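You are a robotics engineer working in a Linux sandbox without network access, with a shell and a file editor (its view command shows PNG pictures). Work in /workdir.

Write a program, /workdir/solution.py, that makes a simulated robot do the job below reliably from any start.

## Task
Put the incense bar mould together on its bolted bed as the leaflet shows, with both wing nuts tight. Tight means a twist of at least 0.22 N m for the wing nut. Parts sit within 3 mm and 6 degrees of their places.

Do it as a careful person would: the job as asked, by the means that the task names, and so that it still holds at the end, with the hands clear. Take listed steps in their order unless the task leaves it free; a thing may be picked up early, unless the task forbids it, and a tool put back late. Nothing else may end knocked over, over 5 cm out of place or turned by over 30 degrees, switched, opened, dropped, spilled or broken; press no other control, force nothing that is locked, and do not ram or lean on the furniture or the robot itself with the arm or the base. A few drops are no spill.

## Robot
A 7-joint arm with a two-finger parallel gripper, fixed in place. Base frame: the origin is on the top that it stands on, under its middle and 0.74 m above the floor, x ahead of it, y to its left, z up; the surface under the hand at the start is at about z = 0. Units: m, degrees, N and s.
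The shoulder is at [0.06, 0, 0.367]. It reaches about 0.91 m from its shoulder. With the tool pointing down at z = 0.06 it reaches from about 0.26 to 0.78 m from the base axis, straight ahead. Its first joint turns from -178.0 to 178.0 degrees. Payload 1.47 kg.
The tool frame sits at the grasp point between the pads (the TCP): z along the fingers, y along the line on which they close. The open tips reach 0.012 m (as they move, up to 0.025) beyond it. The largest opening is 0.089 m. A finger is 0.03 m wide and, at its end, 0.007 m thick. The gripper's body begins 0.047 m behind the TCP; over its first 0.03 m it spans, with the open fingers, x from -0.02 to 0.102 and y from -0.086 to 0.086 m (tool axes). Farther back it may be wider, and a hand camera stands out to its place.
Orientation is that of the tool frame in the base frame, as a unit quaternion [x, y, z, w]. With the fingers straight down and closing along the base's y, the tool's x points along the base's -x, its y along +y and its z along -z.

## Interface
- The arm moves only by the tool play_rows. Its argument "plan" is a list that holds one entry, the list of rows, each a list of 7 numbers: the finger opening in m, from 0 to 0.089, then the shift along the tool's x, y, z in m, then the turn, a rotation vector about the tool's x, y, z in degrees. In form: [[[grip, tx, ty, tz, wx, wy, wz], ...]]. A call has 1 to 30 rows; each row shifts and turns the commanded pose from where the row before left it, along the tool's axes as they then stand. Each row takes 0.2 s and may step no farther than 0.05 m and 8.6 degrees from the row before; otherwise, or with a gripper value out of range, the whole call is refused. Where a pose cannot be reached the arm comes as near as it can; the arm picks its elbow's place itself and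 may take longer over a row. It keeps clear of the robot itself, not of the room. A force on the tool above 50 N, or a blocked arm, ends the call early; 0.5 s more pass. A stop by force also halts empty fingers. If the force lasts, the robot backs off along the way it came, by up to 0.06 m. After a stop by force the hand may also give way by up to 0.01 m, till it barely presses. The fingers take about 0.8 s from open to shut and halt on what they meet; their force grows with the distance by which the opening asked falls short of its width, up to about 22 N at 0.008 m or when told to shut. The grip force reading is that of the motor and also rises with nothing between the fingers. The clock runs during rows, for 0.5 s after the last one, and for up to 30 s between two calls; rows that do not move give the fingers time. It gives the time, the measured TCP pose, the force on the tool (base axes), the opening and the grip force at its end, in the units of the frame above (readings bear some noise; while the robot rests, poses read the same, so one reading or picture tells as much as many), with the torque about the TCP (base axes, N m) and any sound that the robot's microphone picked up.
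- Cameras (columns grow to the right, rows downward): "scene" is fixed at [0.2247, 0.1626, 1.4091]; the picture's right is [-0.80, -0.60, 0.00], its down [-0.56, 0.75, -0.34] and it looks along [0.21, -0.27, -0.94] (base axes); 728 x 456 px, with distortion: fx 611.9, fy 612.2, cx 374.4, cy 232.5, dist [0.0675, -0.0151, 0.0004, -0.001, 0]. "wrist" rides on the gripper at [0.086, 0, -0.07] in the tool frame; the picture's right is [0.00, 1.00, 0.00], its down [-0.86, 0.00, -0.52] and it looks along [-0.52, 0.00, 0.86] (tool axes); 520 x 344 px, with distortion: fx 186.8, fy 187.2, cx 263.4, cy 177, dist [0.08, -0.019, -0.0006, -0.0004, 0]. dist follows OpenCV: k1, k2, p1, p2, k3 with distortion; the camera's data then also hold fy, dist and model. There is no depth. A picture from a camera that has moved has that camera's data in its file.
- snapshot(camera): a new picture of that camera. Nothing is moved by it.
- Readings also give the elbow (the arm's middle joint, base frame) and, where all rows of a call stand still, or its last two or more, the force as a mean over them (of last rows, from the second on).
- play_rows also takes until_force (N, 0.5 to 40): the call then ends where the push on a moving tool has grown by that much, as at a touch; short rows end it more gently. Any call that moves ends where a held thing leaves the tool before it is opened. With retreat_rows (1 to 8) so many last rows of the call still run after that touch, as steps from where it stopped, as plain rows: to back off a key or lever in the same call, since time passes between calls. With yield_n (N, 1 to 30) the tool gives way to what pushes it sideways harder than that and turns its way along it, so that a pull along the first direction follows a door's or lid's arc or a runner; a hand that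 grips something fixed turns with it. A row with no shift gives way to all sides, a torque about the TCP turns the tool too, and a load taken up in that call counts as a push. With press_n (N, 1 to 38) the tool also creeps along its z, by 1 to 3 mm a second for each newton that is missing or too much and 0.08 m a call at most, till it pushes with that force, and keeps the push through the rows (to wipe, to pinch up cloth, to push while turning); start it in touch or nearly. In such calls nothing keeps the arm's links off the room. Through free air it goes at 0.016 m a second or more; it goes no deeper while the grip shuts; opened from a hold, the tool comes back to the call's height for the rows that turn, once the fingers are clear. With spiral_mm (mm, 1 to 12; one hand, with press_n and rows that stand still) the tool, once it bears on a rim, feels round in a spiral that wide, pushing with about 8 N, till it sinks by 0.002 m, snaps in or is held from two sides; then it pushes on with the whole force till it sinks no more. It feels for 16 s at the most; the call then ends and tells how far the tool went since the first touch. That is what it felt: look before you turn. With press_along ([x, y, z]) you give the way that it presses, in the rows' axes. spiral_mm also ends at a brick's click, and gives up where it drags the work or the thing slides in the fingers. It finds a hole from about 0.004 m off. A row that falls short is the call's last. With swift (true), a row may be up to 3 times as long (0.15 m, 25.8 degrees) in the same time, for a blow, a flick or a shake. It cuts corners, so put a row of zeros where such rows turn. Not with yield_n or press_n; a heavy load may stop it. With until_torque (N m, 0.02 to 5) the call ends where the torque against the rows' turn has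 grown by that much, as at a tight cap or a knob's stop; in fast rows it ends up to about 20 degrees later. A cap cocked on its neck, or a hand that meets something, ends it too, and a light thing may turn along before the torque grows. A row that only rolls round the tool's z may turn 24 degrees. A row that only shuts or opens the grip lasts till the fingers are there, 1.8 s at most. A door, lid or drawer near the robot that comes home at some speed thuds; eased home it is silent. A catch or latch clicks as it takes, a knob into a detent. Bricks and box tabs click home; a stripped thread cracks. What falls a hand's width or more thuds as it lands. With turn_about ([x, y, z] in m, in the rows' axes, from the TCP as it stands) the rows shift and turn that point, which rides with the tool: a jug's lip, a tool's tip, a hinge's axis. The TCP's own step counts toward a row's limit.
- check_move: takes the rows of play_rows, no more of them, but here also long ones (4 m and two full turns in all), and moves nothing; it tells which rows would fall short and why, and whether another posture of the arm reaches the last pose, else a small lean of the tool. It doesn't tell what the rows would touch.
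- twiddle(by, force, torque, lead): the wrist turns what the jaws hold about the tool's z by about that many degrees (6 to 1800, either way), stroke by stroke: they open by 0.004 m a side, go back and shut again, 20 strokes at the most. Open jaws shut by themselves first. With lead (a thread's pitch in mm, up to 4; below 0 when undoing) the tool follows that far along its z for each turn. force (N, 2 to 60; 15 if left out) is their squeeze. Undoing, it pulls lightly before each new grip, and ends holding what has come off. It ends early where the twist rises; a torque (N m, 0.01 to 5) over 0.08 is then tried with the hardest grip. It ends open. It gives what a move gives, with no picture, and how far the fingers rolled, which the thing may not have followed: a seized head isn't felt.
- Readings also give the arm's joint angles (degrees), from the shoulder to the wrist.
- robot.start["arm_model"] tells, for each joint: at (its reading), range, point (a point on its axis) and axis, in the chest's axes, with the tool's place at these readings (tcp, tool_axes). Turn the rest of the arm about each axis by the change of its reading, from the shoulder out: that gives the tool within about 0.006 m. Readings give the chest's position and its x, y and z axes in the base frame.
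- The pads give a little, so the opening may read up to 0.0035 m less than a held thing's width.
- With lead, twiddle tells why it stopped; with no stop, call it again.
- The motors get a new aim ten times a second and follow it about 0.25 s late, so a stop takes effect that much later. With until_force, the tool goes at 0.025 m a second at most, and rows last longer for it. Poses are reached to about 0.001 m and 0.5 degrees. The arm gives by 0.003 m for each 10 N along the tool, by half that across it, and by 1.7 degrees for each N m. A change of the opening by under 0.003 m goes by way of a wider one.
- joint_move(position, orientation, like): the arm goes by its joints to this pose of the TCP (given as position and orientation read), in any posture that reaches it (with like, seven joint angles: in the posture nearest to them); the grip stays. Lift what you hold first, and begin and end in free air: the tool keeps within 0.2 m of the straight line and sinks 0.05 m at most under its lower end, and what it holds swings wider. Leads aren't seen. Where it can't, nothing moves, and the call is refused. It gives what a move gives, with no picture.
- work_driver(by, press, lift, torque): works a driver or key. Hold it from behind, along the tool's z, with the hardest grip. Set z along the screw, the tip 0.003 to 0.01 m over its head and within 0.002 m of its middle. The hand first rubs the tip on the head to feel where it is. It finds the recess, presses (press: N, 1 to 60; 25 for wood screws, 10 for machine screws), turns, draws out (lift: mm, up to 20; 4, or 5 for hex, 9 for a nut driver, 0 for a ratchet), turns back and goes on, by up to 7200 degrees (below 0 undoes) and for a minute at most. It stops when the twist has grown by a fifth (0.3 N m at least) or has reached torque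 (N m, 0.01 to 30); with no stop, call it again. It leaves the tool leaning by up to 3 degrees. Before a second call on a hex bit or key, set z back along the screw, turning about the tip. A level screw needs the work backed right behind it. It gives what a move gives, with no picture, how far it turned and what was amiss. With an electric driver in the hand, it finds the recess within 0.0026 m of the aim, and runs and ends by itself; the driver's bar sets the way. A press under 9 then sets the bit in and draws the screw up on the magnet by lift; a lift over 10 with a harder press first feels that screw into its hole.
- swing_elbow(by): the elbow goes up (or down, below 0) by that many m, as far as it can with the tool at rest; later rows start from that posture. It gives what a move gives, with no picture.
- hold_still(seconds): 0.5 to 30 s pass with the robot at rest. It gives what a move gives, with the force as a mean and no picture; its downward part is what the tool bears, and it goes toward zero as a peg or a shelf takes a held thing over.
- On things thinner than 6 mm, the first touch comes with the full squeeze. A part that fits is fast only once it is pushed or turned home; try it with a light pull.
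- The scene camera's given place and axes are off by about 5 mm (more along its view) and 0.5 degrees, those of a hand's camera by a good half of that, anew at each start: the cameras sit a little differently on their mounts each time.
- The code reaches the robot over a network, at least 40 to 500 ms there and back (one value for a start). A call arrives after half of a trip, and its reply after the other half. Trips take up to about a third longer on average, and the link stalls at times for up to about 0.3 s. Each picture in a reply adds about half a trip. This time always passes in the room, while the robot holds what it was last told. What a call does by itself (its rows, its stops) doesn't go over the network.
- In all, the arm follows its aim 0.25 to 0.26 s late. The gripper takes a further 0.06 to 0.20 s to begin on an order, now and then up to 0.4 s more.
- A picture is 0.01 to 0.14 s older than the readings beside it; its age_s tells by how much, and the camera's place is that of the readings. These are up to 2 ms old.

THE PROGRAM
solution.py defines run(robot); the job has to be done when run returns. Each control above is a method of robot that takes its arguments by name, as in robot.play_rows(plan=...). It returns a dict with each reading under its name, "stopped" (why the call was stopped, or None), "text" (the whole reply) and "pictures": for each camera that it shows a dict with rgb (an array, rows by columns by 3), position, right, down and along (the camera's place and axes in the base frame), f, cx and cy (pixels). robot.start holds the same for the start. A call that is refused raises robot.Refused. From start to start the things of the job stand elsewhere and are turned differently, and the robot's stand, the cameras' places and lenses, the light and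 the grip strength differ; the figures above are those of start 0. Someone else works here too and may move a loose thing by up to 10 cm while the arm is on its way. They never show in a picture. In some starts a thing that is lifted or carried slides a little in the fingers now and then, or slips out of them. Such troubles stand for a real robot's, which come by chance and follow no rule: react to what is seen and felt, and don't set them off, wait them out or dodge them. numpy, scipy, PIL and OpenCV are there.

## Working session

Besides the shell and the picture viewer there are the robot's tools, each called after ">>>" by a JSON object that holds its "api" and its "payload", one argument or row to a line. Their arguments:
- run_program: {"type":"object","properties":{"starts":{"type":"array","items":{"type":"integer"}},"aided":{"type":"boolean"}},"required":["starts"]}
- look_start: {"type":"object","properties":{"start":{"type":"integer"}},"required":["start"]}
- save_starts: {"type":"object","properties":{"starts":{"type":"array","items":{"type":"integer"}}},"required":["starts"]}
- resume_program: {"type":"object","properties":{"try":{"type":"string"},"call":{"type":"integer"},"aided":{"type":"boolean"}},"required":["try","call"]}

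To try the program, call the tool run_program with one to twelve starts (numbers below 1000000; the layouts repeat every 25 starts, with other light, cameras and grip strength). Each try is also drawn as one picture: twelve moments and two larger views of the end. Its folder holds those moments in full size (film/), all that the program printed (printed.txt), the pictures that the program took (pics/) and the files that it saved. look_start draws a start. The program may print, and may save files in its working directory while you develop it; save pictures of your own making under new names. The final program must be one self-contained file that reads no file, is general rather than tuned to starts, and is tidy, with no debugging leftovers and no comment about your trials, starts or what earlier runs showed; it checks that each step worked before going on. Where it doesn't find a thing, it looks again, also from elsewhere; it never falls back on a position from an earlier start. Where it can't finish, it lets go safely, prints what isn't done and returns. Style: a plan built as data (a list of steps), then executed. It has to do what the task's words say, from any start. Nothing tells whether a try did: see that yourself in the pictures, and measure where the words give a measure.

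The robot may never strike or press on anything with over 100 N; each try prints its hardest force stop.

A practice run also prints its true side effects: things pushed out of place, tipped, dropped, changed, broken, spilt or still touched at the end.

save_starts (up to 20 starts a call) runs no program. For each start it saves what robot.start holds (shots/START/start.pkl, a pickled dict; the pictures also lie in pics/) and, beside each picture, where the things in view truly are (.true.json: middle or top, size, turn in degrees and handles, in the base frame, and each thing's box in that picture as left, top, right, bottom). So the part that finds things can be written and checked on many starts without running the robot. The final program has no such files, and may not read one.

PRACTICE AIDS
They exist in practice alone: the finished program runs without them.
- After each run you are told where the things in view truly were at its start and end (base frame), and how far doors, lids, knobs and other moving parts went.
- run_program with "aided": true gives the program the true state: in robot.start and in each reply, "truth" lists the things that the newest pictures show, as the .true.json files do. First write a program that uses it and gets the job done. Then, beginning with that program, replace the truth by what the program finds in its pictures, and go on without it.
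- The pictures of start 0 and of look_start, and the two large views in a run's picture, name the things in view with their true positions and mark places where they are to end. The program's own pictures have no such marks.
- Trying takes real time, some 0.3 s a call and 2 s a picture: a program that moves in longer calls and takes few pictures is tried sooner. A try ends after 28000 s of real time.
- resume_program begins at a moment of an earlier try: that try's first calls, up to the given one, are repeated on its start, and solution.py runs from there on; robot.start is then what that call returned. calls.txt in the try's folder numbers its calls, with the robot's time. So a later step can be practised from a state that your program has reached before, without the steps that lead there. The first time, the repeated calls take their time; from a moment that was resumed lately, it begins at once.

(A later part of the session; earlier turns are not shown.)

```bash
cd /workdir; python3 -c "
import json,pickle
for s in list(range(20,28)):
    d=pickle.load(open(f'shots/{s}/start.pkl','rb'))
    T=json.load(open(f'shots/{s}/pics/000_scene.true.json'))['things']
    print(s,d['position'],d['orientation'],'cam',d['pictures']['scene']['position'],d['pictures']['scene']['f'],d['pictures']['wrist']['f'])
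    print('   '+' | '.join(f\"{t['name'].split()[-1][:3]} {t['centre'][0]*1000:.0f},{t['centre'][1]*1000:.0f},{t['centre'][2]*1000:.0f} {t['yaw']:.0f}\"+(f\" T{t['tilt']}\" if t['tilt'] else '') for t in T))
S={}
for s in range(40):
  for c in ('scene','wrist'):
    for t in json.load(open(f'shots/{s}/pics/000_{c}.true.json'))['things']:
        S.setdefault((t['name'],tuple(t['size'])),t)
for k,t in S.items(): print(t)
from PIL import Image
im=Image.new('RGB',(728*2,456*3))
for i in range(6):
    im.paste(Image.open(f'shots/{20+i}/pics/000_scene.png'),((i%2)*728,(i//2)*456))
im.save(f'/tmp/m20.png')
"
```

```text
20 [0.4492, -0.1123, 0.358] [0.0, 1.0, 0.0, 0.0] cam [0.4101 0.3539 1.0312] 447.7 186.8
   lin 392,-226,17 -137 | com 262,-62,15 -138 | com 195,32,15 -157 | wal 581,251,23 -131 | wal 604,231,23 -131 | wal 628,211,23 -131 | wal 651,190,23 -131 | ram 680,166,32 -131 | ram 426,268,24 -119 | ram 508,-40,24 69 | bar 198,-209,6 -160 | nut 287,137,11 -173 | nut 243,-121,11 -95 | lea 650,-176,133 -135
21 [0.4572, -0.0723, 0.3033] [-0.001, 1.0, 0.0, 0.0] cam [0.2292 0.2096 1.3891] 611.9 186.8
   lin 265,-425,17 180 | com 439,-139,15 -101 | com 429,-399,15 43 | wal 754,-117,23 173 | wal 750,-148,23 173 | wal 747,-178,23 173 | wal 743,-209,23 173 | ram 589,-420,24 -166 | ram 733,-286,32 173 | ram 728,-326,32 173 | bar 250,-299,6 -163 | nut 308,-150,11 163 | nut 324,-206,11 -148 | rac 741,-221,9 173
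22 [0.4203, 0.0758, 0.346] [0.0, 1.0, 0.0, 0.0] cam [0.0752 0.2851 1.4058] 611.9 186.8
   lin 382,-219,17 -135 | com 240,-32,15 22 | com 186,-75,15 -145 | wal 526,329,23 -139 | wal 546,306,23 -139 | wal 566,283,23 -139 | wal 587,259,23 -139 | ram 590,8,24 50 | ram 638,200,32 -139 | ram 664,170,32 -139 | bar 204,-170,6 -133 | nut 495,-111,11 -104 | nut 226,-273,11 24 | rac 595,250,9 -139 | lea 650,-176,133 -135
23 [0.1776, -0.3687, 0.3836] [0.0, 1.0, 0.0, 0.0] cam [0.4602 0.0107 1.1091] 611.9 186.8
   lin 184,-372,17 -172 | com 261,-99,15 117 | com 226,-229,15 -149 | wal 682,-162,23 -167 | wal 689,-193,23 -167 | wal 695,-223,23 -167 | wal 702,-253,23 -167 | ram 484,-396,24 -1 | ram 484,-338,24 165 | ram 729,-368,32 -167 | bar 109,-198,6 176 | nut 361,-375,11 145 | nut 450,-44,11 64 | lea 435,-534,133 -180 | bar -60,-357,8 -90 | bar -60,-404,8 -90
24 [-0.0259, 0.5301, 0.3524] [0.0, 1.0, 0.0, 0.0] cam [-0.0854  0.668   1.3656] 611.9 186.8
   lin 435,169,17 -87 | com 419,369,15 -143 | com 282,142,15 -153 | wal 198,641,23 -93 | wal 229,640,23 -93 | wal 260,638,23 -93 | wal 291,637,23 -93 | ram 329,635,32 -93 | ram 369,633,32 -93 | ram 409,631,32 -93 | bar 272,31,6 -98 | nut 360,232,11 -83 | nut 297,214,11 -150
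25 [0.2746, -0.249, 0.3753] [0.0, 1.0, 0.0, 0.0] cam [0.4981 0.0595 1.0933] 513.4 186.8
   lin 211,-368,17 179 | com 523,-52,15 -18 | com 200,-227,15 171 | wal 693,-107,23 -174 | wal 696,-138,23 -174 | wal 700,-168,23 -174 | wal 703,-199,23 -174 | ram 525,-338,24 169 | ram 712,-277,32 -174 | ram 716,-316,32 -174 | bar 126,-175,6 172 | nut 395,-353,11 -54 | nut 290,-306,11 -8 | lea 435,-534,133 180
26 [0.1728, -0.423, 0.3812] [0.0, 1.0, 0.0, 0.0] cam [ 0.5488 -0.0209  1.0789] 395.8 186.8
   lin 96,-406,17 178 | com 304,-105,15 61 | com 135,-282,15 128 | wal 595,-133,23 175 | wal 592,-164,23 175 | wal 590,-195,23 175 | wal 587,-226,23 175 | ram 584,-264,32 175 | ram 581,-304,32 175 | ram 578,-344,32 175 | bar 42,-220,6 172 | nut 338,-426,11 -174 | nut 321,-388,11 -179 | lea 335,-584,133 180
27 [0.4582, -0.0665, 0.2827] [-0.001, 1.0, 0.0, 0.0] cam [0.6377 0.1655 1.3946] 611.9 186.8
   lin 292,-383,17 -178 | com 504,-43,15 74 | com 406,-20,15 -123 | wal 694,-155,23 175 | wal 692,-186,23 175 | wal 689,-217,23 175 | wal 687,-248,23 175 | ram 684,-286,32 175 | ram 680,-326,32 175 | ram 677,-366,32 175 | bar 182,-381,6 -2 | nut 416,-102,11 -149 | nut 267,-310,11 58 | rac 686,-260,9 175Traceback (most recent call last):
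  File "<string>", line 12, in <module>
    S.setdefault((t['name'],tuple(t['size'])),t)
                                  ~^^^^^^^^
KeyError: 'size'
```

View /tmp/m20.png

```text
The path /tmp/m20.png does not exist. Please provide a valid path.
```

>>> {"api": "look_start", "payload": {
  "start": 11
}}

```text
time_s: 0.0
position: [0.3978, 0.3563, 0.3657]
orientation: [0.0, 1.0, 0.0, 0.0]
ft_force: [0.4, 0.9, -0.2]
ft_torque: [-0.01, 0.01, 0.02]
width: 0.0887
finger_force: 0.2
joint angles: [40.0, 2.8, 6.7, 107.2, -0.3, 70.0, -133.2]
elbow: [0.108, 0.0473, 0.6551]
chest position: [0.0002, 0.0001, 0.3669]
chest axes: [[1.0, -0.0002, 0.0], [0.0002, 1.0, 0.0], [0.0, 0.0, 1.0]]
pictures: runs/003_start11/pics/000_scene.png, runs/003_start11/pics/000_wrist.png
```

```bash
cd /workdir; python3 -c "
import json,pickle
S={}
for s in range(40):
  for c in ('scene','wrist'):
    for t in json.load(open(f'shots/{s}/pics/000_{c}.true.json'))['things']:
        S.setdefault((t['name'],tuple(t.get('size',[]))),(s,t))
for k,t in S.items(): print(t)
from PIL import Image
im=Image.new('RGB',(728*2,456*3))
for i in range(6):
    im.paste(Image.open(f'shots/{20+i}/pics/000_scene.png'),((i%2)*728,(i//2)*456))
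im.save(f'/tmp/m20.png')
"
```

```text
(0, {'name': 'mould liner', 'centre': [0.211, -0.368, 0.017], 'size': [0.22, 0.06, 0.006], 'yaw': 179.0, 'tilt': 0, 'foot_top_z': [0.014, 0.02], 'box': [464, 233, 557, 309]})
(0, {'name': 'end comb', 'centre': [0.523, -0.052, 0.015], 'size': [0.024, 0.072, 0.03], 'yaw': -18.0, 'tilt': 0, 'foot_top_z': [0.0, 0.03], 'box': [307, 282, 338, 310]})
(0, {'name': 'mould wall', 'centre': [0.693, -0.107, 0.023], 'size': [0.18, 0.004, 0.03], 'yaw': -174.0, 'tilt': 0, 'foot_top_z': [0.008, 0.038], 'box': [248, 215, 314, 256]})
(0, {'name': 'rammer', 'centre': [0.525, -0.338, 0.024], 'size': [0.164, 0.013, 0.047], 'yaw': 169.0, 'tilt': 0, 'foot_top_z': [0.0, 0.047], 'box': [382, 187, 406, 212]})
(0, {'name': 'press bar', 'centre': [0.126, -0.175, 0.006], 'size': [0.03, 0.144, 0.012], 'yaw': 172.0, 'tilt': 0, 'foot_top_z': [0.0, 0.012], 'box': [473, 332, 521, 373]})
(0, {'name': 'wing nut', 'centre': [0.395, -0.353, 0.011], 'size': [0.041, 0.017, 0.022], 'yaw': -54.0, 'tilt': 0, 'foot_top_z': [0.0, 0.022], 'box': [438, 222, 445, 239]})
(1, {'name': 'mould leaflet', 'centre': [0.335, -0.584, 0.133], 'size': [0.42, 0.193, 0.265], 'yaw': 180.0, 'tilt': 0, 'foot_top_z': [0.0, 0.265], 'box': [182, 4, 376, 207]})
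(2, {'name': 'long divider', 'centre': [-0.06, -0.248, 0.023], 'size': [0.187, 0.004, 0.03], 'yaw': -180.0, 'tilt': 0, 'foot_top_z': [0.008, 0.038], 'box': [594, 163, 695, 183]})
(5, {'name': 'parts rack', 'centre': [0.628, -0.18, 0.009], 'size': [0.13, 0.248, 0.018], 'yaw': 176.0, 'tilt': 0, 'foot_top_z': [0.0, 0.018], 'box': [276, 229, 371, 334]})
(10, {'name': 'liner rest', 'centre': [0.363, -0.231, 0.007], 'size': [0.124, 0.05, 0.014], 'yaw': -139.0, 'tilt': 0, 'foot_top_z': [0.0, 0.014], 'box': [414, 192, 463, 213]})
(17, {'name': 'notched divider', 'centre': [-0.06, -0.266, 0.023], 'size': [0.139, 0.004, 0.03], 'yaw': 180.0, 'tilt': 0, 'foot_top_z': [0.008, 0.038], 'box': [575, 145, 645, 170]})
(23, {'name': 'square incense bar', 'centre': [-0.06, -0.357, 0.008], 'size': [0.016, 0.165, 0.016], 'yaw': -90.0, 'tilt': 0, 'foot_top_z': [0.0, 0.016], 'box': [618, 165, 711, 179]})
(35, {'name': 'brown mailer right inner wall', 'centre': [0.767, 0.42, 0.002], 'handles': [[0.747, 0.401, 0.002]], 'moves': 'turns', 'axis': [-0.71, 0.71, 0.0], 'pivot': [0.791, 0.445, 0.002], 'now': -0.0, 'shut_open': [90.0, 0.0], 'box': [165, 255, 203, 301]})
(38, {'name': 'rose incense pack', 'centre': [0.782, -0.4, 0.008], 'size': [0.036, 0.172, 0.016], 'yaw': 179.0, 'tilt': 0, 'foot_top_z': [0.0, 0.016], 'box': [263, 52, 338, 125]})
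```

View /tmp/m20.png

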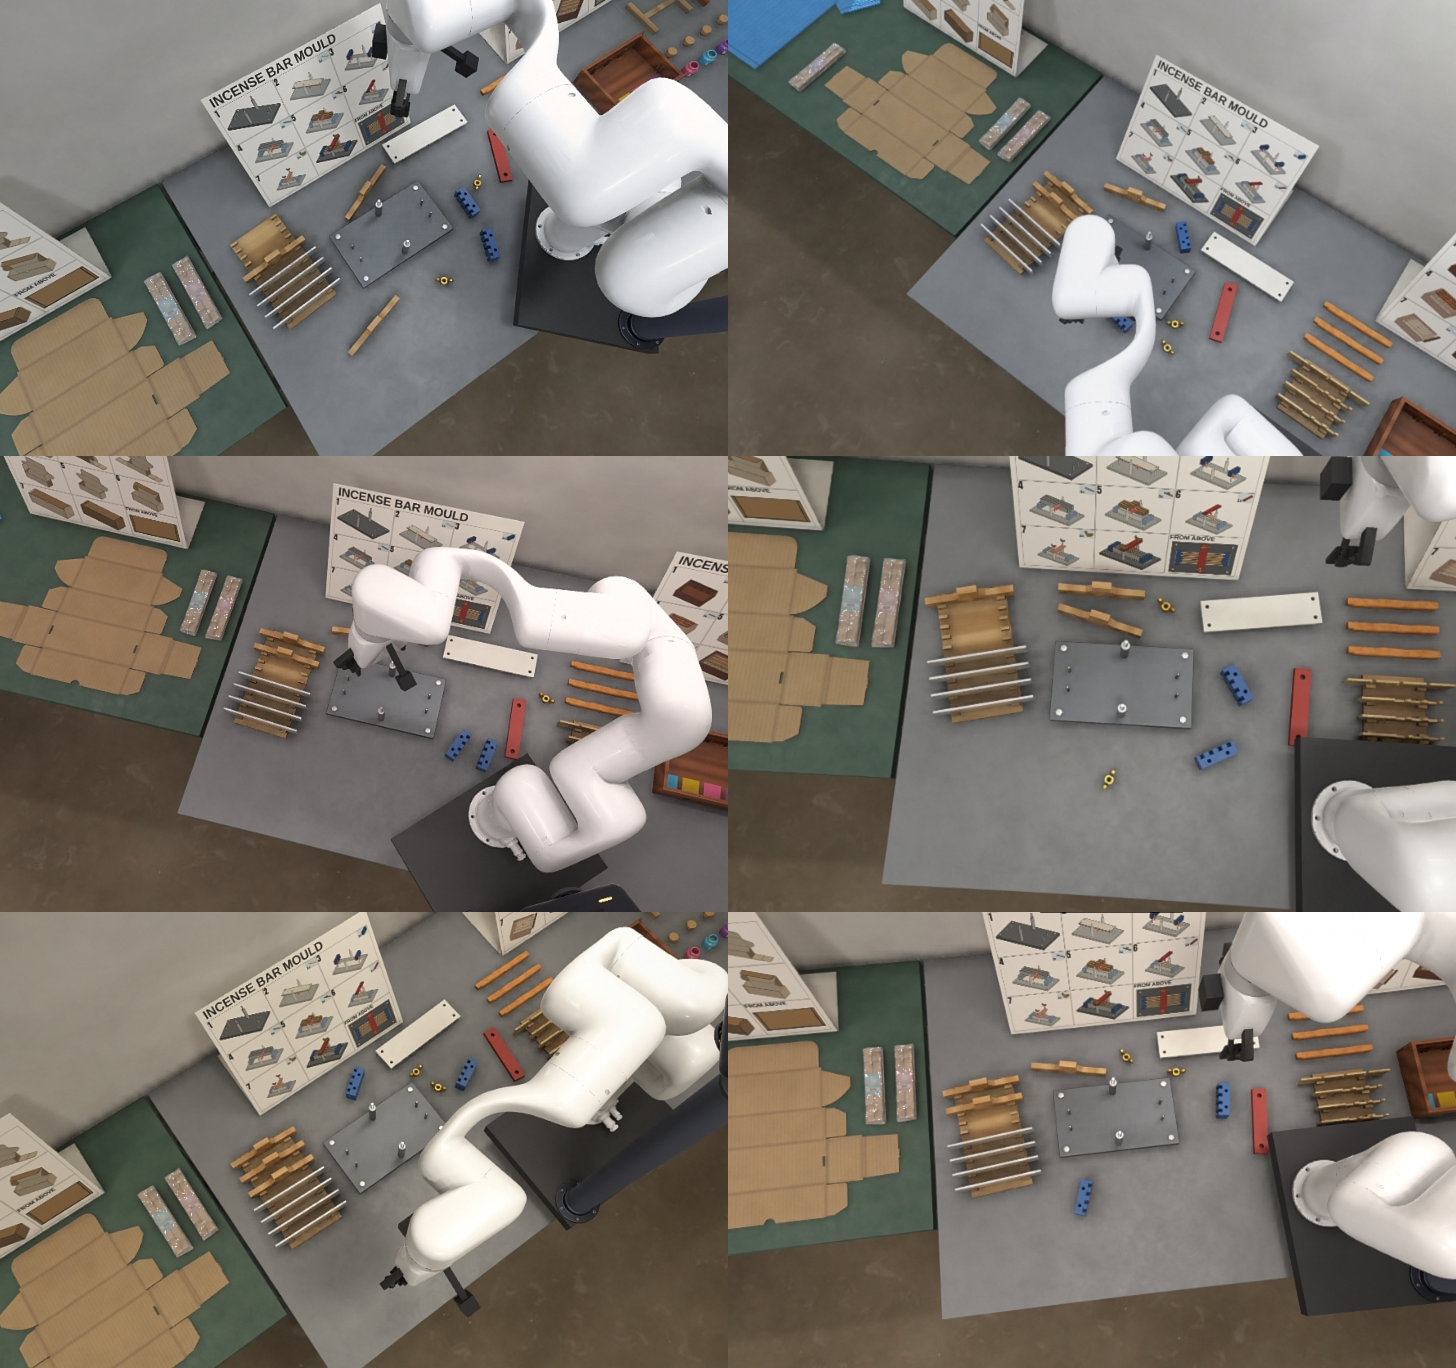

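View /workdir/runs/003_start11/pics/000_scene.png

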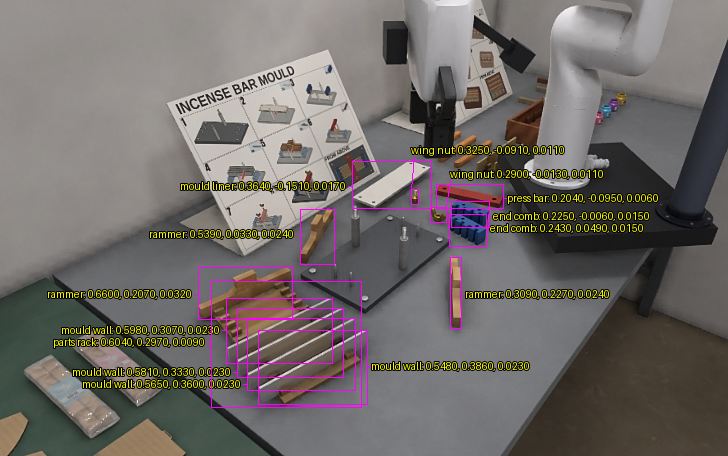

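```bash
mkdir -p /workdir/dev; cd /workdir; cat > dev/lib0.py <<'EOF'
import numpy as np, pickle, time, os
from scipy.spatial.transform import Rotation as Rot
def down(yaw, pitch=0.0):
    # tool x along yaw direction (deg); pitch about tool y
    a=np.radians(yaw)
    x=np.array([np.cos(a),np.sin(a),0]); z=np.array([0,0,-1.]); y=np.cross(z,x)
    return np.column_stack([x,y,z])@Rot.from_euler('y',pitch,degrees=True).as_matrix()
class Arm:
    def __init__(s,robot):
        s.r=robot; s.take(robot.start); s.grip=0.089; s.log=[]
    def take(s,o):
        s.o=o; s.p=np.array(o['position']); s.R=Rot.from_quat(o['orientation']).as_matrix(); return o
    def rows(s,p,R,grip=None,step=0.045,ang=8.0,p0=None,R0=None):
        p0=s.p if p0 is None else p0; R0=s.R if R0 is None else R0
        g=s.grip if grip is None else grip
        rv=Rot.from_matrix(R0.T@R).as_rotvec()
        n=int(max(1,np.ceil(np.linalg.norm(p-p0)/step),np.ceil(np.degrees(np.linalg.norm(rv))/ang)))
        out=[]
        for i in range(n):
            Ri=R0@Rot.from_rotvec(rv*i/n).as_matrix()
            out.append([g,*map(float,Ri.T@(p-p0)/n),*map(float,np.degrees(rv)/n)])
        return out
    def go(s,p,R=None,grip=None,step=0.045,**kw):
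        p=np.array(p,float); R=s.R if R is None else R
        if grip is not None: s.grip=grip
        rows=s.rows(p,R,step=step)
        t=time.time()
        for i in range(0,len(rows),30):
            o=s.take(s.r.play_rows(plan=[rows[i:i+30]],**kw))
        print('go',np.round(p,4),'err mm',np.round((s.p-p)*1000,2),'rot',np.round(np.degrees(Rot.from_matrix(R.T@s.R).as_rotvec()),2),'F',o['ft_force'],'w',o['width'],'J',o['joint angles'],o['stopped'],'pics',list(o.get('pictures',{})),'t',o['time_s'],'real %.1f'%(time.time()-t))
        return o
    def snap(s,cam='wrist'):
        t=time.time()
        o=s.r.snapshot(camera=cam); s.log.append(o); print('snap',list(o.keys()),'real %.1f'%(time.time()-t)); return o
EOF
cat > dev/e1.py <<'EOF'
def run(robot):
    print(os.getcwd(), os.listdir('.'), [m for m in dir(robot) if not m.startswith('_')])
    A=Arm(robot)
    o=A.go([0.40,-0.22,0.25],down(180)); print(o['text']); print(o.keys())
    print(A.snap()['text'])
    for p,yaw,pitch in [([0.44,-0.22,0.12],180,0),([0.44,-0.22,0.14],90,0),([0.44,-0.22,0.14],10,0),([0.44,-0.22,0.2],90,0),([0.50,-0.06,0.12],180,0),([0.50,-0.06,0.06],180,0),([0.42,-0.10,0.06],180,0),([0.42,-0.10,0.2],180,0),([0.66,-0.25,0.12],180,0),([0.29,-0.36,0.15],180,0),([0.29,-0.36,0.08],180,0),([0.29,-0.3,0.25],180,0),([0.42,-0.33,0.25],90,0),([0.42,-0.40,0.22],90,-0)]:
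        A.go(p,down(yaw,pitch)); A.snap()
    A.snap('scene')
    pickle.dump(A.log,open('log.pkl','wb'))
EOF
cat dev/lib0.py dev/e1.py > solution.py
```

```text
(no output)
```

>>> {"api": "run_program", "payload": {
  "starts": [2],
  "aided": true
}}

```text
start 2: the program ran to its end; ended at 30 s after 31 calls; force stops 0; side effects: none; picture: runs/004_start2/film.png
truly, at the start (base frame, m): mould liner middle [0.292, -0.383, 0.017], turned -178.0 degrees; end comb middle [0.504, -0.043, 0.015], turned 74.0 degrees; end comb middle [0.406, -0.02, 0.015], turned -123.0 degrees; mould wall middle [0.694, -0.155, 0.023], turned 175.0 degrees; mould wall middle [0.692, -0.186, 0.023], turned 175.0 degrees; mould wall middle [0.689, -0.217, 0.023], turned 175.0 degrees; mould wall middle [0.687, -0.248, 0.023], turned 175.0 degrees; rammer middle [0.684, -0.286, 0.032], turned 175.0 degrees; rammer middle [0.68, -0.326, 0.032], turned 175.0 degrees; rammer middle [0.677, -0.366, 0.032], turned 175.0 degrees; press bar middle [0.182, -0.381, 0.006], turned -2.0 degrees; wing nut middle [0.416, -0.102, 0.011], turned -149.0 degrees; wing nut middle [0.267, -0.31, 0.011], turned 58.0 degrees; mould leaflet middle [0.435, -0.534, 0.133], turned 180.0 degrees; long divider middle [-0.06, -0.248, 0.023], turned -180.0 degrees
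truly, at the end (base frame, m): mould liner middle [0.292, -0.383, 0.017], turned -178.0 degrees; end comb middle [0.504, -0.043, 0.015], turned 74.0 degrees; mould wall middle [0.694, -0.155, 0.023], turned 175.0 degrees; mould wall middle [0.692, -0.186, 0.023], turned 175.0 degrees; mould wall middle [0.689, -0.217, 0.023], turned 175.0 degrees; mould wall middle [0.687, -0.248, 0.023], turned 175.0 degrees; rammer middle [0.684, -0.286, 0.032], turned 175.0 degrees; rammer middle [0.68, -0.326, 0.032], turned 175.0 degrees; rammer middle [0.677, -0.366, 0.032], turned 175.0 degrees; press bar middle [0.182, -0.381, 0.006], turned -2.0 degrees; wing nut middle [0.267, -0.31, 0.011], turned 58.0 degrees; mould leaflet middle [0.435, -0.534, 0.133], turned 180.0 degrees; parts rack middle [0.686, -0.26, 0.009], turned 175.0 degrees
truly, parts that move: brown mailer right inner wall turns from 90 (shut) to 0 (open) degrees: -0 at the start, -0 to -0 on the way, -0 at the end
ruth', 'pictures'] real 1.1
go [ 0.5  -0.06  0.12] err mm [ 2.7 -0.3 -0.3] rot [-0.11  0.   -0.  ] F [-0.2, 0.6, -0.3] w 0.0889 J [68.6, 91.1, -90.4, 126.7, 90.7, 91.0, 121.9] None pics [] t 13.3 real 2.7
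snap ['stopped', 'text', 'taken', 'truth', 'pictures'] real 1.7
go [ 0.5  -0.06  0.06] err mm [-1.7 -0.1  0.2] rot [-0.11  0.   -0.  ] F [-1.1, 0.4, -0.3] w 0.0889 J [69.1, 94.8, -82.7, 126.7, 98.2, 87.1, 121.9] None pics [] t 14.4 real 0.7
snap ['stopped', 'text', 'taken', 'truth', 'pictures'] real 1.1
go [ 0.42 -0.1   0.06] err mm [1.5 0.4 1.2] rot [ 0.57 -0.23 -0.69] F [-0.7, 10.6, 6.6] w 0.0886 J [72.9, 94.8, -80.7, 140.6, 100.3, 87.1, 111.0] None pics [] t 15.5 real 0.9
snap ['stopped', 'text', 'taken', 'truth', 'pictures'] real 1.1
go [ 0.42 -0.1   0.2 ] err mm [-0.5  0.  -3.2] rot [-0.23  0.23  0.46] F [0.1, 0.2, -0.1] w 0.0887 J [70.9, 88.7, -103.0, 139.5, 79.1, 97.7, 111.0] None pics [] t 17.8 real 1.6
snap ['stopped', 'text', 'taken', 'truth', 'pictures'] real 1.2
go [ 0.66 -0.25  0.12] err mm [-2.3 -1.1 -0.2] rot [-0.34  0.23  0.23] F [0.3, 0.3, 1.1] w 0.0887 J [18.9, 90.1, -90.1, 73.7, 90.1, 90.5, 125.3] None pics [] t 20.0 real 1.5
snap ['stopped', 'text', 'taken', 'truth', 'pictures'] real 1.9
go [ 0.29 -0.36  0.15] err mm [ 3.3 -2.3  0.2] rot [-0.11 -0.46 -0.  ] F [0.2, -0.1, -0.3] w 0.0887 J [21.5, 87.6, -93.9, 130.0, 86.1, 91.7, 71.3] None pics [] t 22.5 real 1.8
snap ['stopped', 'text', 'taken', 'truth', 'pictures'] real 1.2
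go [ 0.29 -0.36  0.08] err mm [-2.2  0.2 -1.4] rot [ 0.34  0.34 -0.  ] F [-0.5, -0.6, -0.2] w 0.0887 J [22.1, 91.7, -83.9, 130.7, 95.1, 86.1, 71.2] None pics [] t 23.6 real 0.8
snap ['stopped', 'text', 'taken', 'truth', 'pictures'] real 1.1
go [ 0.29 -0.3   0.25] err mm [ 0.4 -0.5  0.3] rot [-0.   -0.34 -0.  ] F [-0.4, 0.1, -0.3] w 0.0887 J [32.3, 84.0, -110.3, 135.7, 71.5, 99.7, 74.1] None pics [] t 25.4 real 1.4
snap ['stopped', 'text', 'taken', 'truth', 'pictures'] real 1.6
go [ 0.42 -0.33  0.25] err mm [-4.2  3.7  0. ] rot [ 0.    0.   -2.92] F [-0.7, 0.2, 0.1] w 0.0887 J [21.2, 97.5, -113.8, 114.0, 87.2, 114.8, 175.3] None pics [] t 28.6 real 2.4
snap ['stopped', 'text', 'taken', 'truth', 'pictures'] real 1.2
go [ 0.42 -0.4   0.22] err mm [-2.9 55.6 20.9] rot [ 0.41  0.57 -2.92] F [0.6, -0.6, -1.7] w 0.0887 J [14.8, 104.2, -117.7, 111.1, 93.9, 121.1, 175.2] None pics [] t 29.5 real 1.0
snap ['stopped', 'text', 'taken', 'truth', 'pictures'] real 1.2
snap ['stopped', 'text', 'taken', 'truth', 'pictures'] real 1.5
```

```bash
cd /workdir/runs/004_start2; ls . pics film; head -50 printed.txt | cut -c1-400; cat calls.txt | head
```

```text
.:
calls.txt
film
film.png
log.pkl
pics
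printed.txt
solution.py

film:
00_0s.png
01_8s.png
02_8s.png
03_13s.png
04_13s.png
05_20s.png
06_20s.png
07_25s.png
08_25s.png
09_30s.png
10_30s.png
11_30s.png

pics:
000_scene.json
000_scene.png
000_wrist.json
000_wrist.png
002_wrist.json
002_wrist.png
004_wrist.json
004_wrist.png
007_wrist.json
007_wrist.png
009_wrist.json
009_wrist.png
011_wrist.json
011_wrist.png
014_wrist.json
014_wrist.png
016_wrist.json
016_wrist.png
018_wrist.json
018_wrist.png
020_wrist.json
020_wrist.png
023_wrist.json
023_wrist.png
025_wrist.json
025_wrist.png
027_wrist.json
027_wrist.png
030_wrist.json
030_wrist.png
032_wrist.json
032_wrist.png
034_wrist.json
034_wrist.png
035_scene.json
035_scene.png
/workdir/runs/004_start2 ['.link', 'solution.py', 'printed.txt', 'pics'] ['Refused', 'start']
go [ 0.4  -0.22  0.25] err mm [-2.2  0.9 -0.6] rot [ 0.  0. -0.] F [0.2, 0.4, -0.2] w 0.0889 J [-55.5, -7.2, 22.3, 137.9, 3.6, 48.8, 144.3] None pics [] t 2.6 real 1.9
time_s: 2.6
position: [0.3978, -0.2191, 0.2494]
orientation: [0.0, 1.0, 0.0, 0.0]
ft_force: [0.2, 0.4, -0.2]
ft_torque: [-0.02, 0.0, 0.01]
width: 0.0889
finger_force: 0.1
joint angles: [-55.5, -7.2, 22.3, 137.9, 3.6, 48.8, 144.3]
elbow: [0.0803, 0.0011, 0.663]
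joints allow a turn about the tool's z of: [30.0, -320.0]
chest position: [0.0001, 0.0, 0.367]
chest axes: [[1.0, 0.0, 0.0], [0.0, 1.0, 0.0], [0.0, 0.0, 1.0]]
dict_keys(['stopped', 'text', 'time_s', 'position', 'orientation', 'ft_force', 'ft_torque', 'width', 'finger_force', 'joint angles', 'elbow', "joints allow a turn about the tool's z of", 'chest position', 'chest axes', 'truth', 'pictures'])
snap ['stopped', 'text', 'taken', 'truth', 'pictures'] real 1.6
taken
go [ 0.44 -0.22  0.12] err mm [-0.4  0.3 -1.1] rot [ 0.  0. -0.] F [0.2, -0.1, -0.4] w 0.0889 J [-50.2, 17.8, 19.1, 135.2, -12.1, 28.5, 158.7] None pics [] t 4.2 real 1.2
snap ['stopped', 'text', 'taken', 'truth', 'pictures'] real 1.3
go [ 0.44 -0.22  0.14] err mm [ 2.4 -0.9 -1.8] rot [  0.16  -0.   -14.38] F [0.6, 0.5, -0.7] w 0.0889 J [47.3, 86.7, -91.4, 127.7, 86.4, 89.1, 175.2] None pics [] t 7.9 real 2.5
snap ['stopped', 'text', 'taken', 'truth', 'pictures'] real 1.6
go [ 0.44 -0.22  0.14] err mm [ 2.2 -0.1 -2.1] rot [  0.14  -0.12 -94.29] F [0.5, 0.4, -0.3] w 0.0889 J [47.4, 89.0, -92.3, 127.8, 87.7, 91.2, 175.2] None pics [] t 8.9 real 0.9
snap ['stopped', 'text', 'taken', 'truth', 'pictures'] real 1.2
go [ 0.44 -0.22  0.2 ] err mm [  2.3   1.  -60.9] rot [  0.16  -0.   -14.29] F [-0.2, -0.3, -0.8] w 0.0889 J [47.4, 90.3, -93.0, 127.8, 88.3, 92.5, 175.2] None pics [] t 9.9 real 0.9
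snap ['stopped', 'text', 'taken', 'truth', 'pictures'] real 1.1
go [ 0.5  -0.06  0.12] err mm [ 2.7 -0.3 -0.3] rot [-0.11  0.   -0.  ] F [-0.2, 0.6, -0.3] w 0.0889 J [68.6, 91.1, -90.4, 126.7, 90.7, 91.0, 121.9] None pics [] t 13.3 real 2.7
snap ['stopped', 'text', 'taken', 'truth', 'pictures'] real 1.7
go [ 0.5  -0.06  0.06] err mm [-1.7 -0.1  0.2] rot [-0.11  0.   -0.  ] F [-1.1, 0.4, -0.3] w 0.0889 J [69.1, 94.8, -82.7, 126.7, 98.2, 87.1, 121.9] None pics [] t 14.4 real 0.7
snap ['stopped', 'text', 'taken', 'truth', 'pictures'] real 1.1
go [ 0.42 -0.1   0.06] err mm [1.5 0.4 1.2] rot [ 0.57 -0.23 -0.69] F [-0.7, 10.6, 6.6] w 0.0886 J [72.9, 94.8, -80.7, 140.6, 100.3, 87.1, 111.0] None pics [] t 15.5 real 0.9
snap ['stopped', 'text', 'taken', 'truth', 'pictures'] real 1.1
go [ 0.42 -0.1   0.2 ] err mm [-0.5  0.  -3.2] rot [-0.23  0.23  0.46] F [0.1, 0.2, -0.1] w 0.0887 J [70.9, 88.7, -103.0, 139.5, 79.1, 97.7, 111.0] None pics [] t 17.8 real 1.6
snap ['stopped', 'text', 'taken', 'truth', 'pictures'] real 1.2
go [ 0.66 -0.25  0.12] err mm [-2.3 -1.1 -0.2] rot [-0.34  0.23  0.23] F [0.3, 0.3, 1.1] w 0.0887 J [18.9, 90.1, -90.1, 73.7, 90.1, 90.5, 125.3] None pics [] t 20.0 real 1.5
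snap ['stopped', 'text', 'taken', 'truth', 'pictures'] real 1.9
go [ 0.29 -0.36  0.15] err mm [ 3.3 -2.3  0.2] rot [-0.11 -0.46 -0.  ] F [0.2, -0.1, -0.3] w 0.0887 J [21.5, 87.6, -93.9, 130.0, 86.1, 91.7, 71.3] None pics [] t 22.5 real 1.8
snap ['stopped', 'text', 'taken', 'truth', 'pictures'] real 1.2
go [ 0.29 -0.36  0.08] err mm [-2.2  0.2 -1.4] rot [ 0.34  0.34 -0.  ] F [-0.5, -0.6, -0.2] w 0.0887 J [22.1, 91.7, -83.9, 130.7, 95.1, 86.1, 71.2] None pics [] t 23.6 real 0.8
snap ['stopped', 'text', 'taken', 'truth', 'pictures'] real 1.1
go [ 0.29 -0.3   0.25] err mm [ 0.4 -0.5  0.3] rot [-0.   -0.34 -0.  ] F [-0.4, 0.1, -0.3] w 0.0887 J [32.3, 84.0, -110.3, 135.7, 71.5, 99.7, 74.1] None pics [] t 25.4 real 1.4
snap ['stopped', 'text', 'taken', 'truth', 'pictures'] real 1.6
go [ 0.42 -0.33  0.25] err mm [-4.2  3.7  0. ] rot [ 0.    0.   -2.92] F [-0.7, 0.2, 0.1] w 0.0887 J [21.2, 97.5, -113.8, 114.0, 87.2, 114.8, 175.3] None pics [] t 28.6 real 2.4
snap ['stopped', 'text', 'taken', 'truth', 'pictures'] real 1.2
go [ 0.42 -0.4   0.22] err mm [-2.9 55.6 20.9] rot [ 0.41  0.57 -2.92] F [0.6, -0.6, -1.7] w 0.0887 J [14.8, 104.2, -117.7, 111.1, 93.9, 121.1, 175.2] None pics [] t 29.5 real 1.0
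snap ['stopped', 'text', 'taken', 'truth', 'pictures'] real 1.2
snap ['stopped', 'text', 'taken', 'truth', 'pictures'] real 1.5
1 2.6 s play_rows
2 2.6 s snapshot
3 4.2 s play_rows
4 4.2 s snapshot
5 7.9 s play_rows
6 7.9 s snapshot
7 8.9 s play_rows
8 9.0 s snapshot
9 9.9 s play_rows
10 10.0 s snapshot
```

View /workdir/runs/004_start2/film.png

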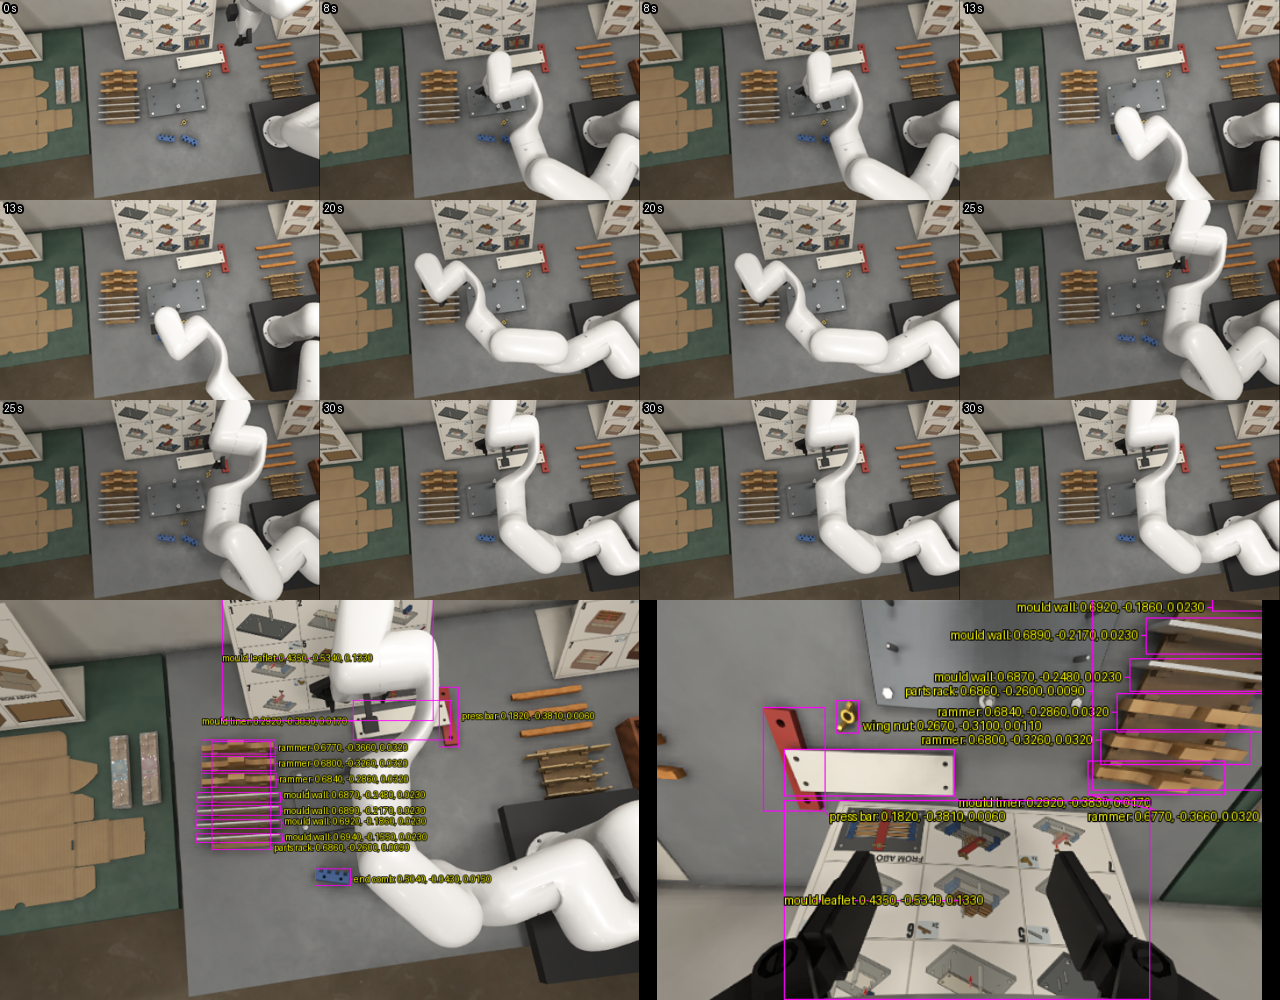

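```bash
cd /workdir; cat > dev/mont.py <<'EOF'
import sys
from PIL import Image
def mont(files,out,cols=2,scale=1.5,crop=None):
    ims=[Image.open(f).convert('RGB') if isinstance(f,str) else Image.fromarray(f) for f in files]
    if crop: ims=[i.crop(crop) for i in ims]
    ims=[i.resize((int(i.width*scale),int(i.height*scale)),Image.BICUBIC) for i in ims]
    w=max(i.width for i in ims);h=max(i.height for i in ims)
    M=Image.new('RGB',(w*cols,h*((len(ims)+cols-1)//cols)))
    for k,i in enumerate(ims): M.paste(i,((k%cols)*w,(k//cols)*h))
    M.save(out)
if __name__=='__main__':
    mont(sys.argv[4:],sys.argv[1],int(sys.argv[2]),float(sys.argv[3]))
EOF
cd runs/004_start2/pics; python3 ../../../dev/mont.py /tmp/a.png 2 1.5 004_wrist.png 007_wrist.png 016_wrist.png 018_wrist.png 023_wrist.png 027_wrist.png
```

```text
(no output)
```

View /tmp/a.png

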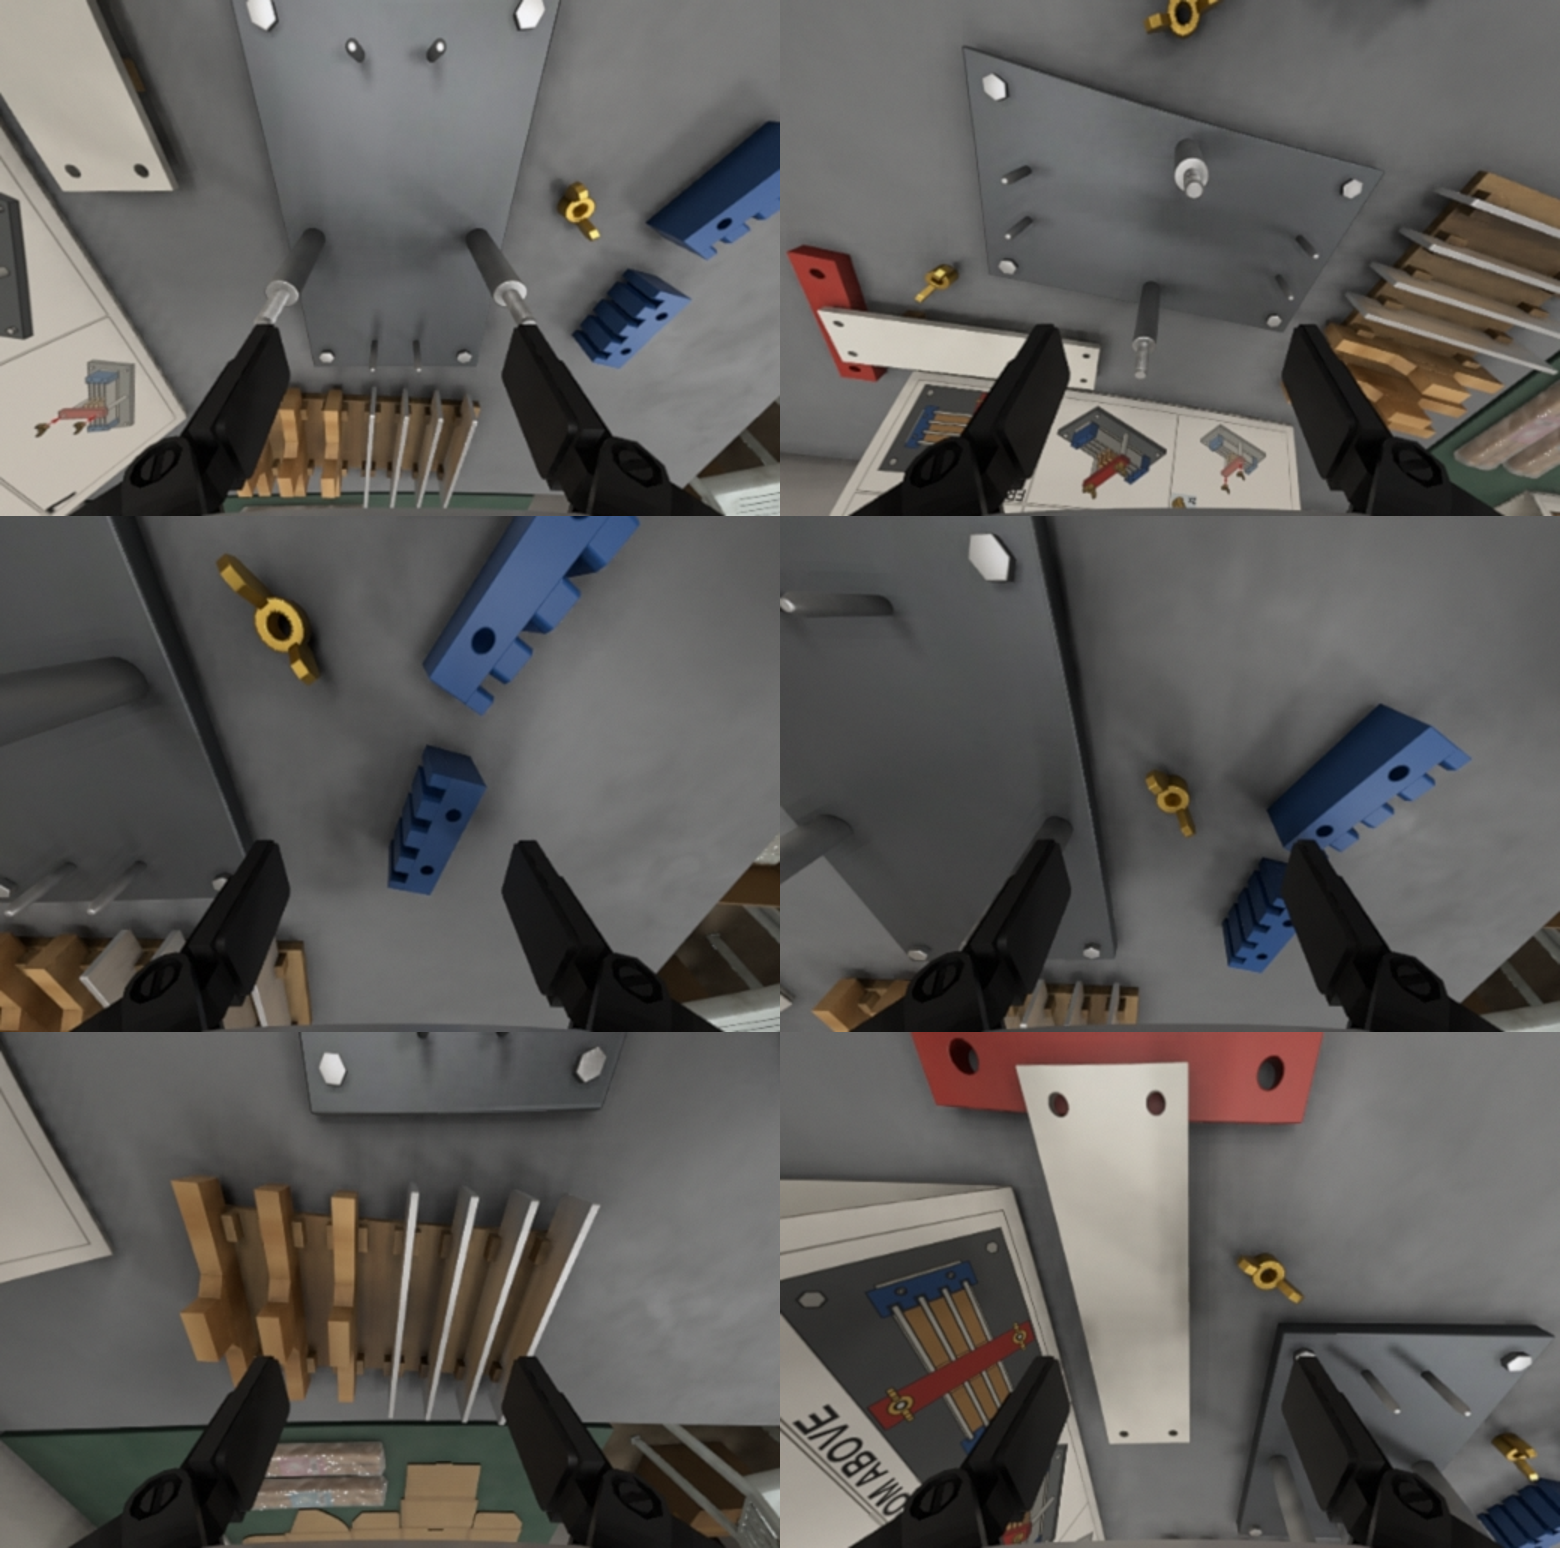

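```bash
cd /workdir; cat > dev/t1.py <<'EOF'
import numpy as np,pickle
from scipy.spatial.transform import Rotation as Rot
np.set_printoptions(precision=4,suppress=True,linewidth=160)
for s in range(0,8):
    d=pickle.load(open(f'shots/{s}/start.pkl','rb'))
    w=d['pictures']['wrist']; R=Rot.from_quat(d['orientation']).as_matrix()
    print(s,R.T@(w['position']-d['position']),R.T@w['right'],R.T@w['along'],w['cx'],w['cy'],w['dist'],d['joint angles'])
    m=d['arm_model']
    # zero config
    at=np.radians(m['at']);P=np.array(m['point']);A=np.array(m['axis']);A/=np.linalg.norm(A,axis=1)[:,None]
    T=np.eye(4);Ps=[];As=[]
    for i in range(7):
        Ps.append(T[:3,:3]@P[i]+T[:3,3]);As.append(T[:3,:3]@A[i])
        Q=Rot.from_rotvec(-at[i]*A[i]).as_matrix();M=np.eye(4);M[:3,:3]=Q;M[:3,3]=P[i]-Q@P[i];T=T@M
    if s<2: print(np.array(Ps),np.array(As),T[:3,:3]@m['tcp']+T[:3,3],T[:3,:3]@np.array(m['tool_axes']).T,m['range'],sep='\n')
EOF
python3 dev/t1.py
```

```text
0 [ 0.0865  0.0008 -0.0696] [-0.0002  1.      0.0001] [-0.516  -0.0002  0.8566] 263.4 177.0 [ 0.08   -0.019  -0.0006 -0.0004  0.    ] [-100.8, -46.9, 62.5, 119.3, 40.4, 87.7, 129.9]
[[ 0.06    0.      0.    ]
 [ 0.06    0.      0.    ]
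 [ 0.06   -0.      0.293 ]
 [ 0.1125 -0.      0.293 ]
 [ 0.0349 -0.      0.6355]
 [ 0.0349 -0.      0.6355]
 [-0.041  -0.0001  0.7325]]
[[ 0.      0.      1.    ]
 [ 0.0001  1.      0.    ]
 [-0.     -0.      1.    ]
 [-0.      1.      0.    ]
 [ 0.0001 -0.      1.    ]
 [ 0.0001  1.      0.    ]
 [-0.      0.0001  1.    ]]
[-0.041  -0.      0.8823]
[[-1.     -0.0001 -0.    ]
 [ 0.0001 -1.      0.0001]
 [-0.      0.0001  1.    ]]
[[-175.0, 175.0], [-116.0, 118.0], [-175.0, 175.0], [-3.0, 181.0], [-175.0, 175.0], [-95.0, 178.0], [-175.0, 175.0]]
1 [ 0.0871 -0.0002 -0.0697] [0.0003 1.     0.0007] [-0.5169 -0.0003  0.8561] 263.4 177.0 [ 0.08   -0.019  -0.0006 -0.0004  0.    ] [-58.6, -4.1, 2.2, 116.7, 0.2, 67.4, 123.5]
[[ 0.06    0.      0.    ]
 [ 0.06    0.      0.    ]
 [ 0.06    0.0001  0.293 ]
 [ 0.1126 -0.      0.293 ]
 [ 0.0351  0.      0.6354]
 [ 0.0351  0.      0.6354]
 [-0.041   0.      0.7324]]
[[ 0.      0.      1.    ]
 [ 0.0001  1.      0.    ]
 [-0.     -0.      1.    ]
 [ 0.0001  1.     -0.    ]
 [-0.      0.      1.    ]
 [ 0.      1.     -0.0001]
 [ 0.     -0.      1.    ]]
[-0.0409  0.      0.8822]
[[-1.  0.  0.]
 [-0. -1. -0.]
 [ 0. -0.  1.]]
[[-175.0, 175.0], [-116.0, 118.0], [-175.0, 175.0], [-3.0, 181.0], [-175.0, 175.0], [-95.0, 178.0], [-175.0, 175.0]]
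2 [ 0.0872 -0.0001 -0.0697] [0.001  1.     0.0007] [-0.5183 -0.0001  0.8552] 263.4 177.0 [ 0.08   -0.019  -0.0006 -0.0004  0.    ] [-67.2, -19.8, 4.1, 132.3, 1.5, 67.4, 116.0]
3 [ 0.087   0.0003 -0.0696] [-0.0002  1.      0.0008] [-0.5179 -0.0008  0.8554] 263.4 177.0 [ 0.08   -0.019  -0.0006 -0.0004  0.    ] [-55.9, -14.4, 23.1, 122.2, 5.9, 71.2, 144.6]
4 [ 0.0871  0.0006 -0.0699] [ 0.0009  1.     -0.0001] [-0.5174  0.0006  0.8557] 263.4 177.0 [ 0.08   -0.019  -0.0006 -0.0004  0.    ] [-31.6, -26.5, 5.6, 132.4, 2.6, 74.0, 152.7]
5 [ 0.0875 -0.0001 -0.0695] [-0.0002  1.      0.    ] [-0.5162 -0.0002  0.8565] 263.4 177.0 [ 0.08   -0.019  -0.0006 -0.0004  0.    ] [90.2, -32.0, -69.1, 132.1, -33.2, 64.7, -139.9]
6 [ 0.0857 -0.0005 -0.0696] [ 0.0017  1.     -0.0012] [-0.5166  0.0019  0.8562] 263.4 177.0 [ 0.08   -0.019  -0.0006 -0.0004  0.    ] [43.2, -24.9, 7.2, 136.5, 3.2, 68.2, -131.5]
7 [ 0.0863  0.0007 -0.0697] [0.0003 1.     0.0009] [-0.5164 -0.0006  0.8563] 263.4 177.0 [ 0.08   -0.019  -0.0006 -0.0004  0.    ] [-64.9, 8.2, -2.5, 113.4, 0.4, 58.4, 112.4]
```

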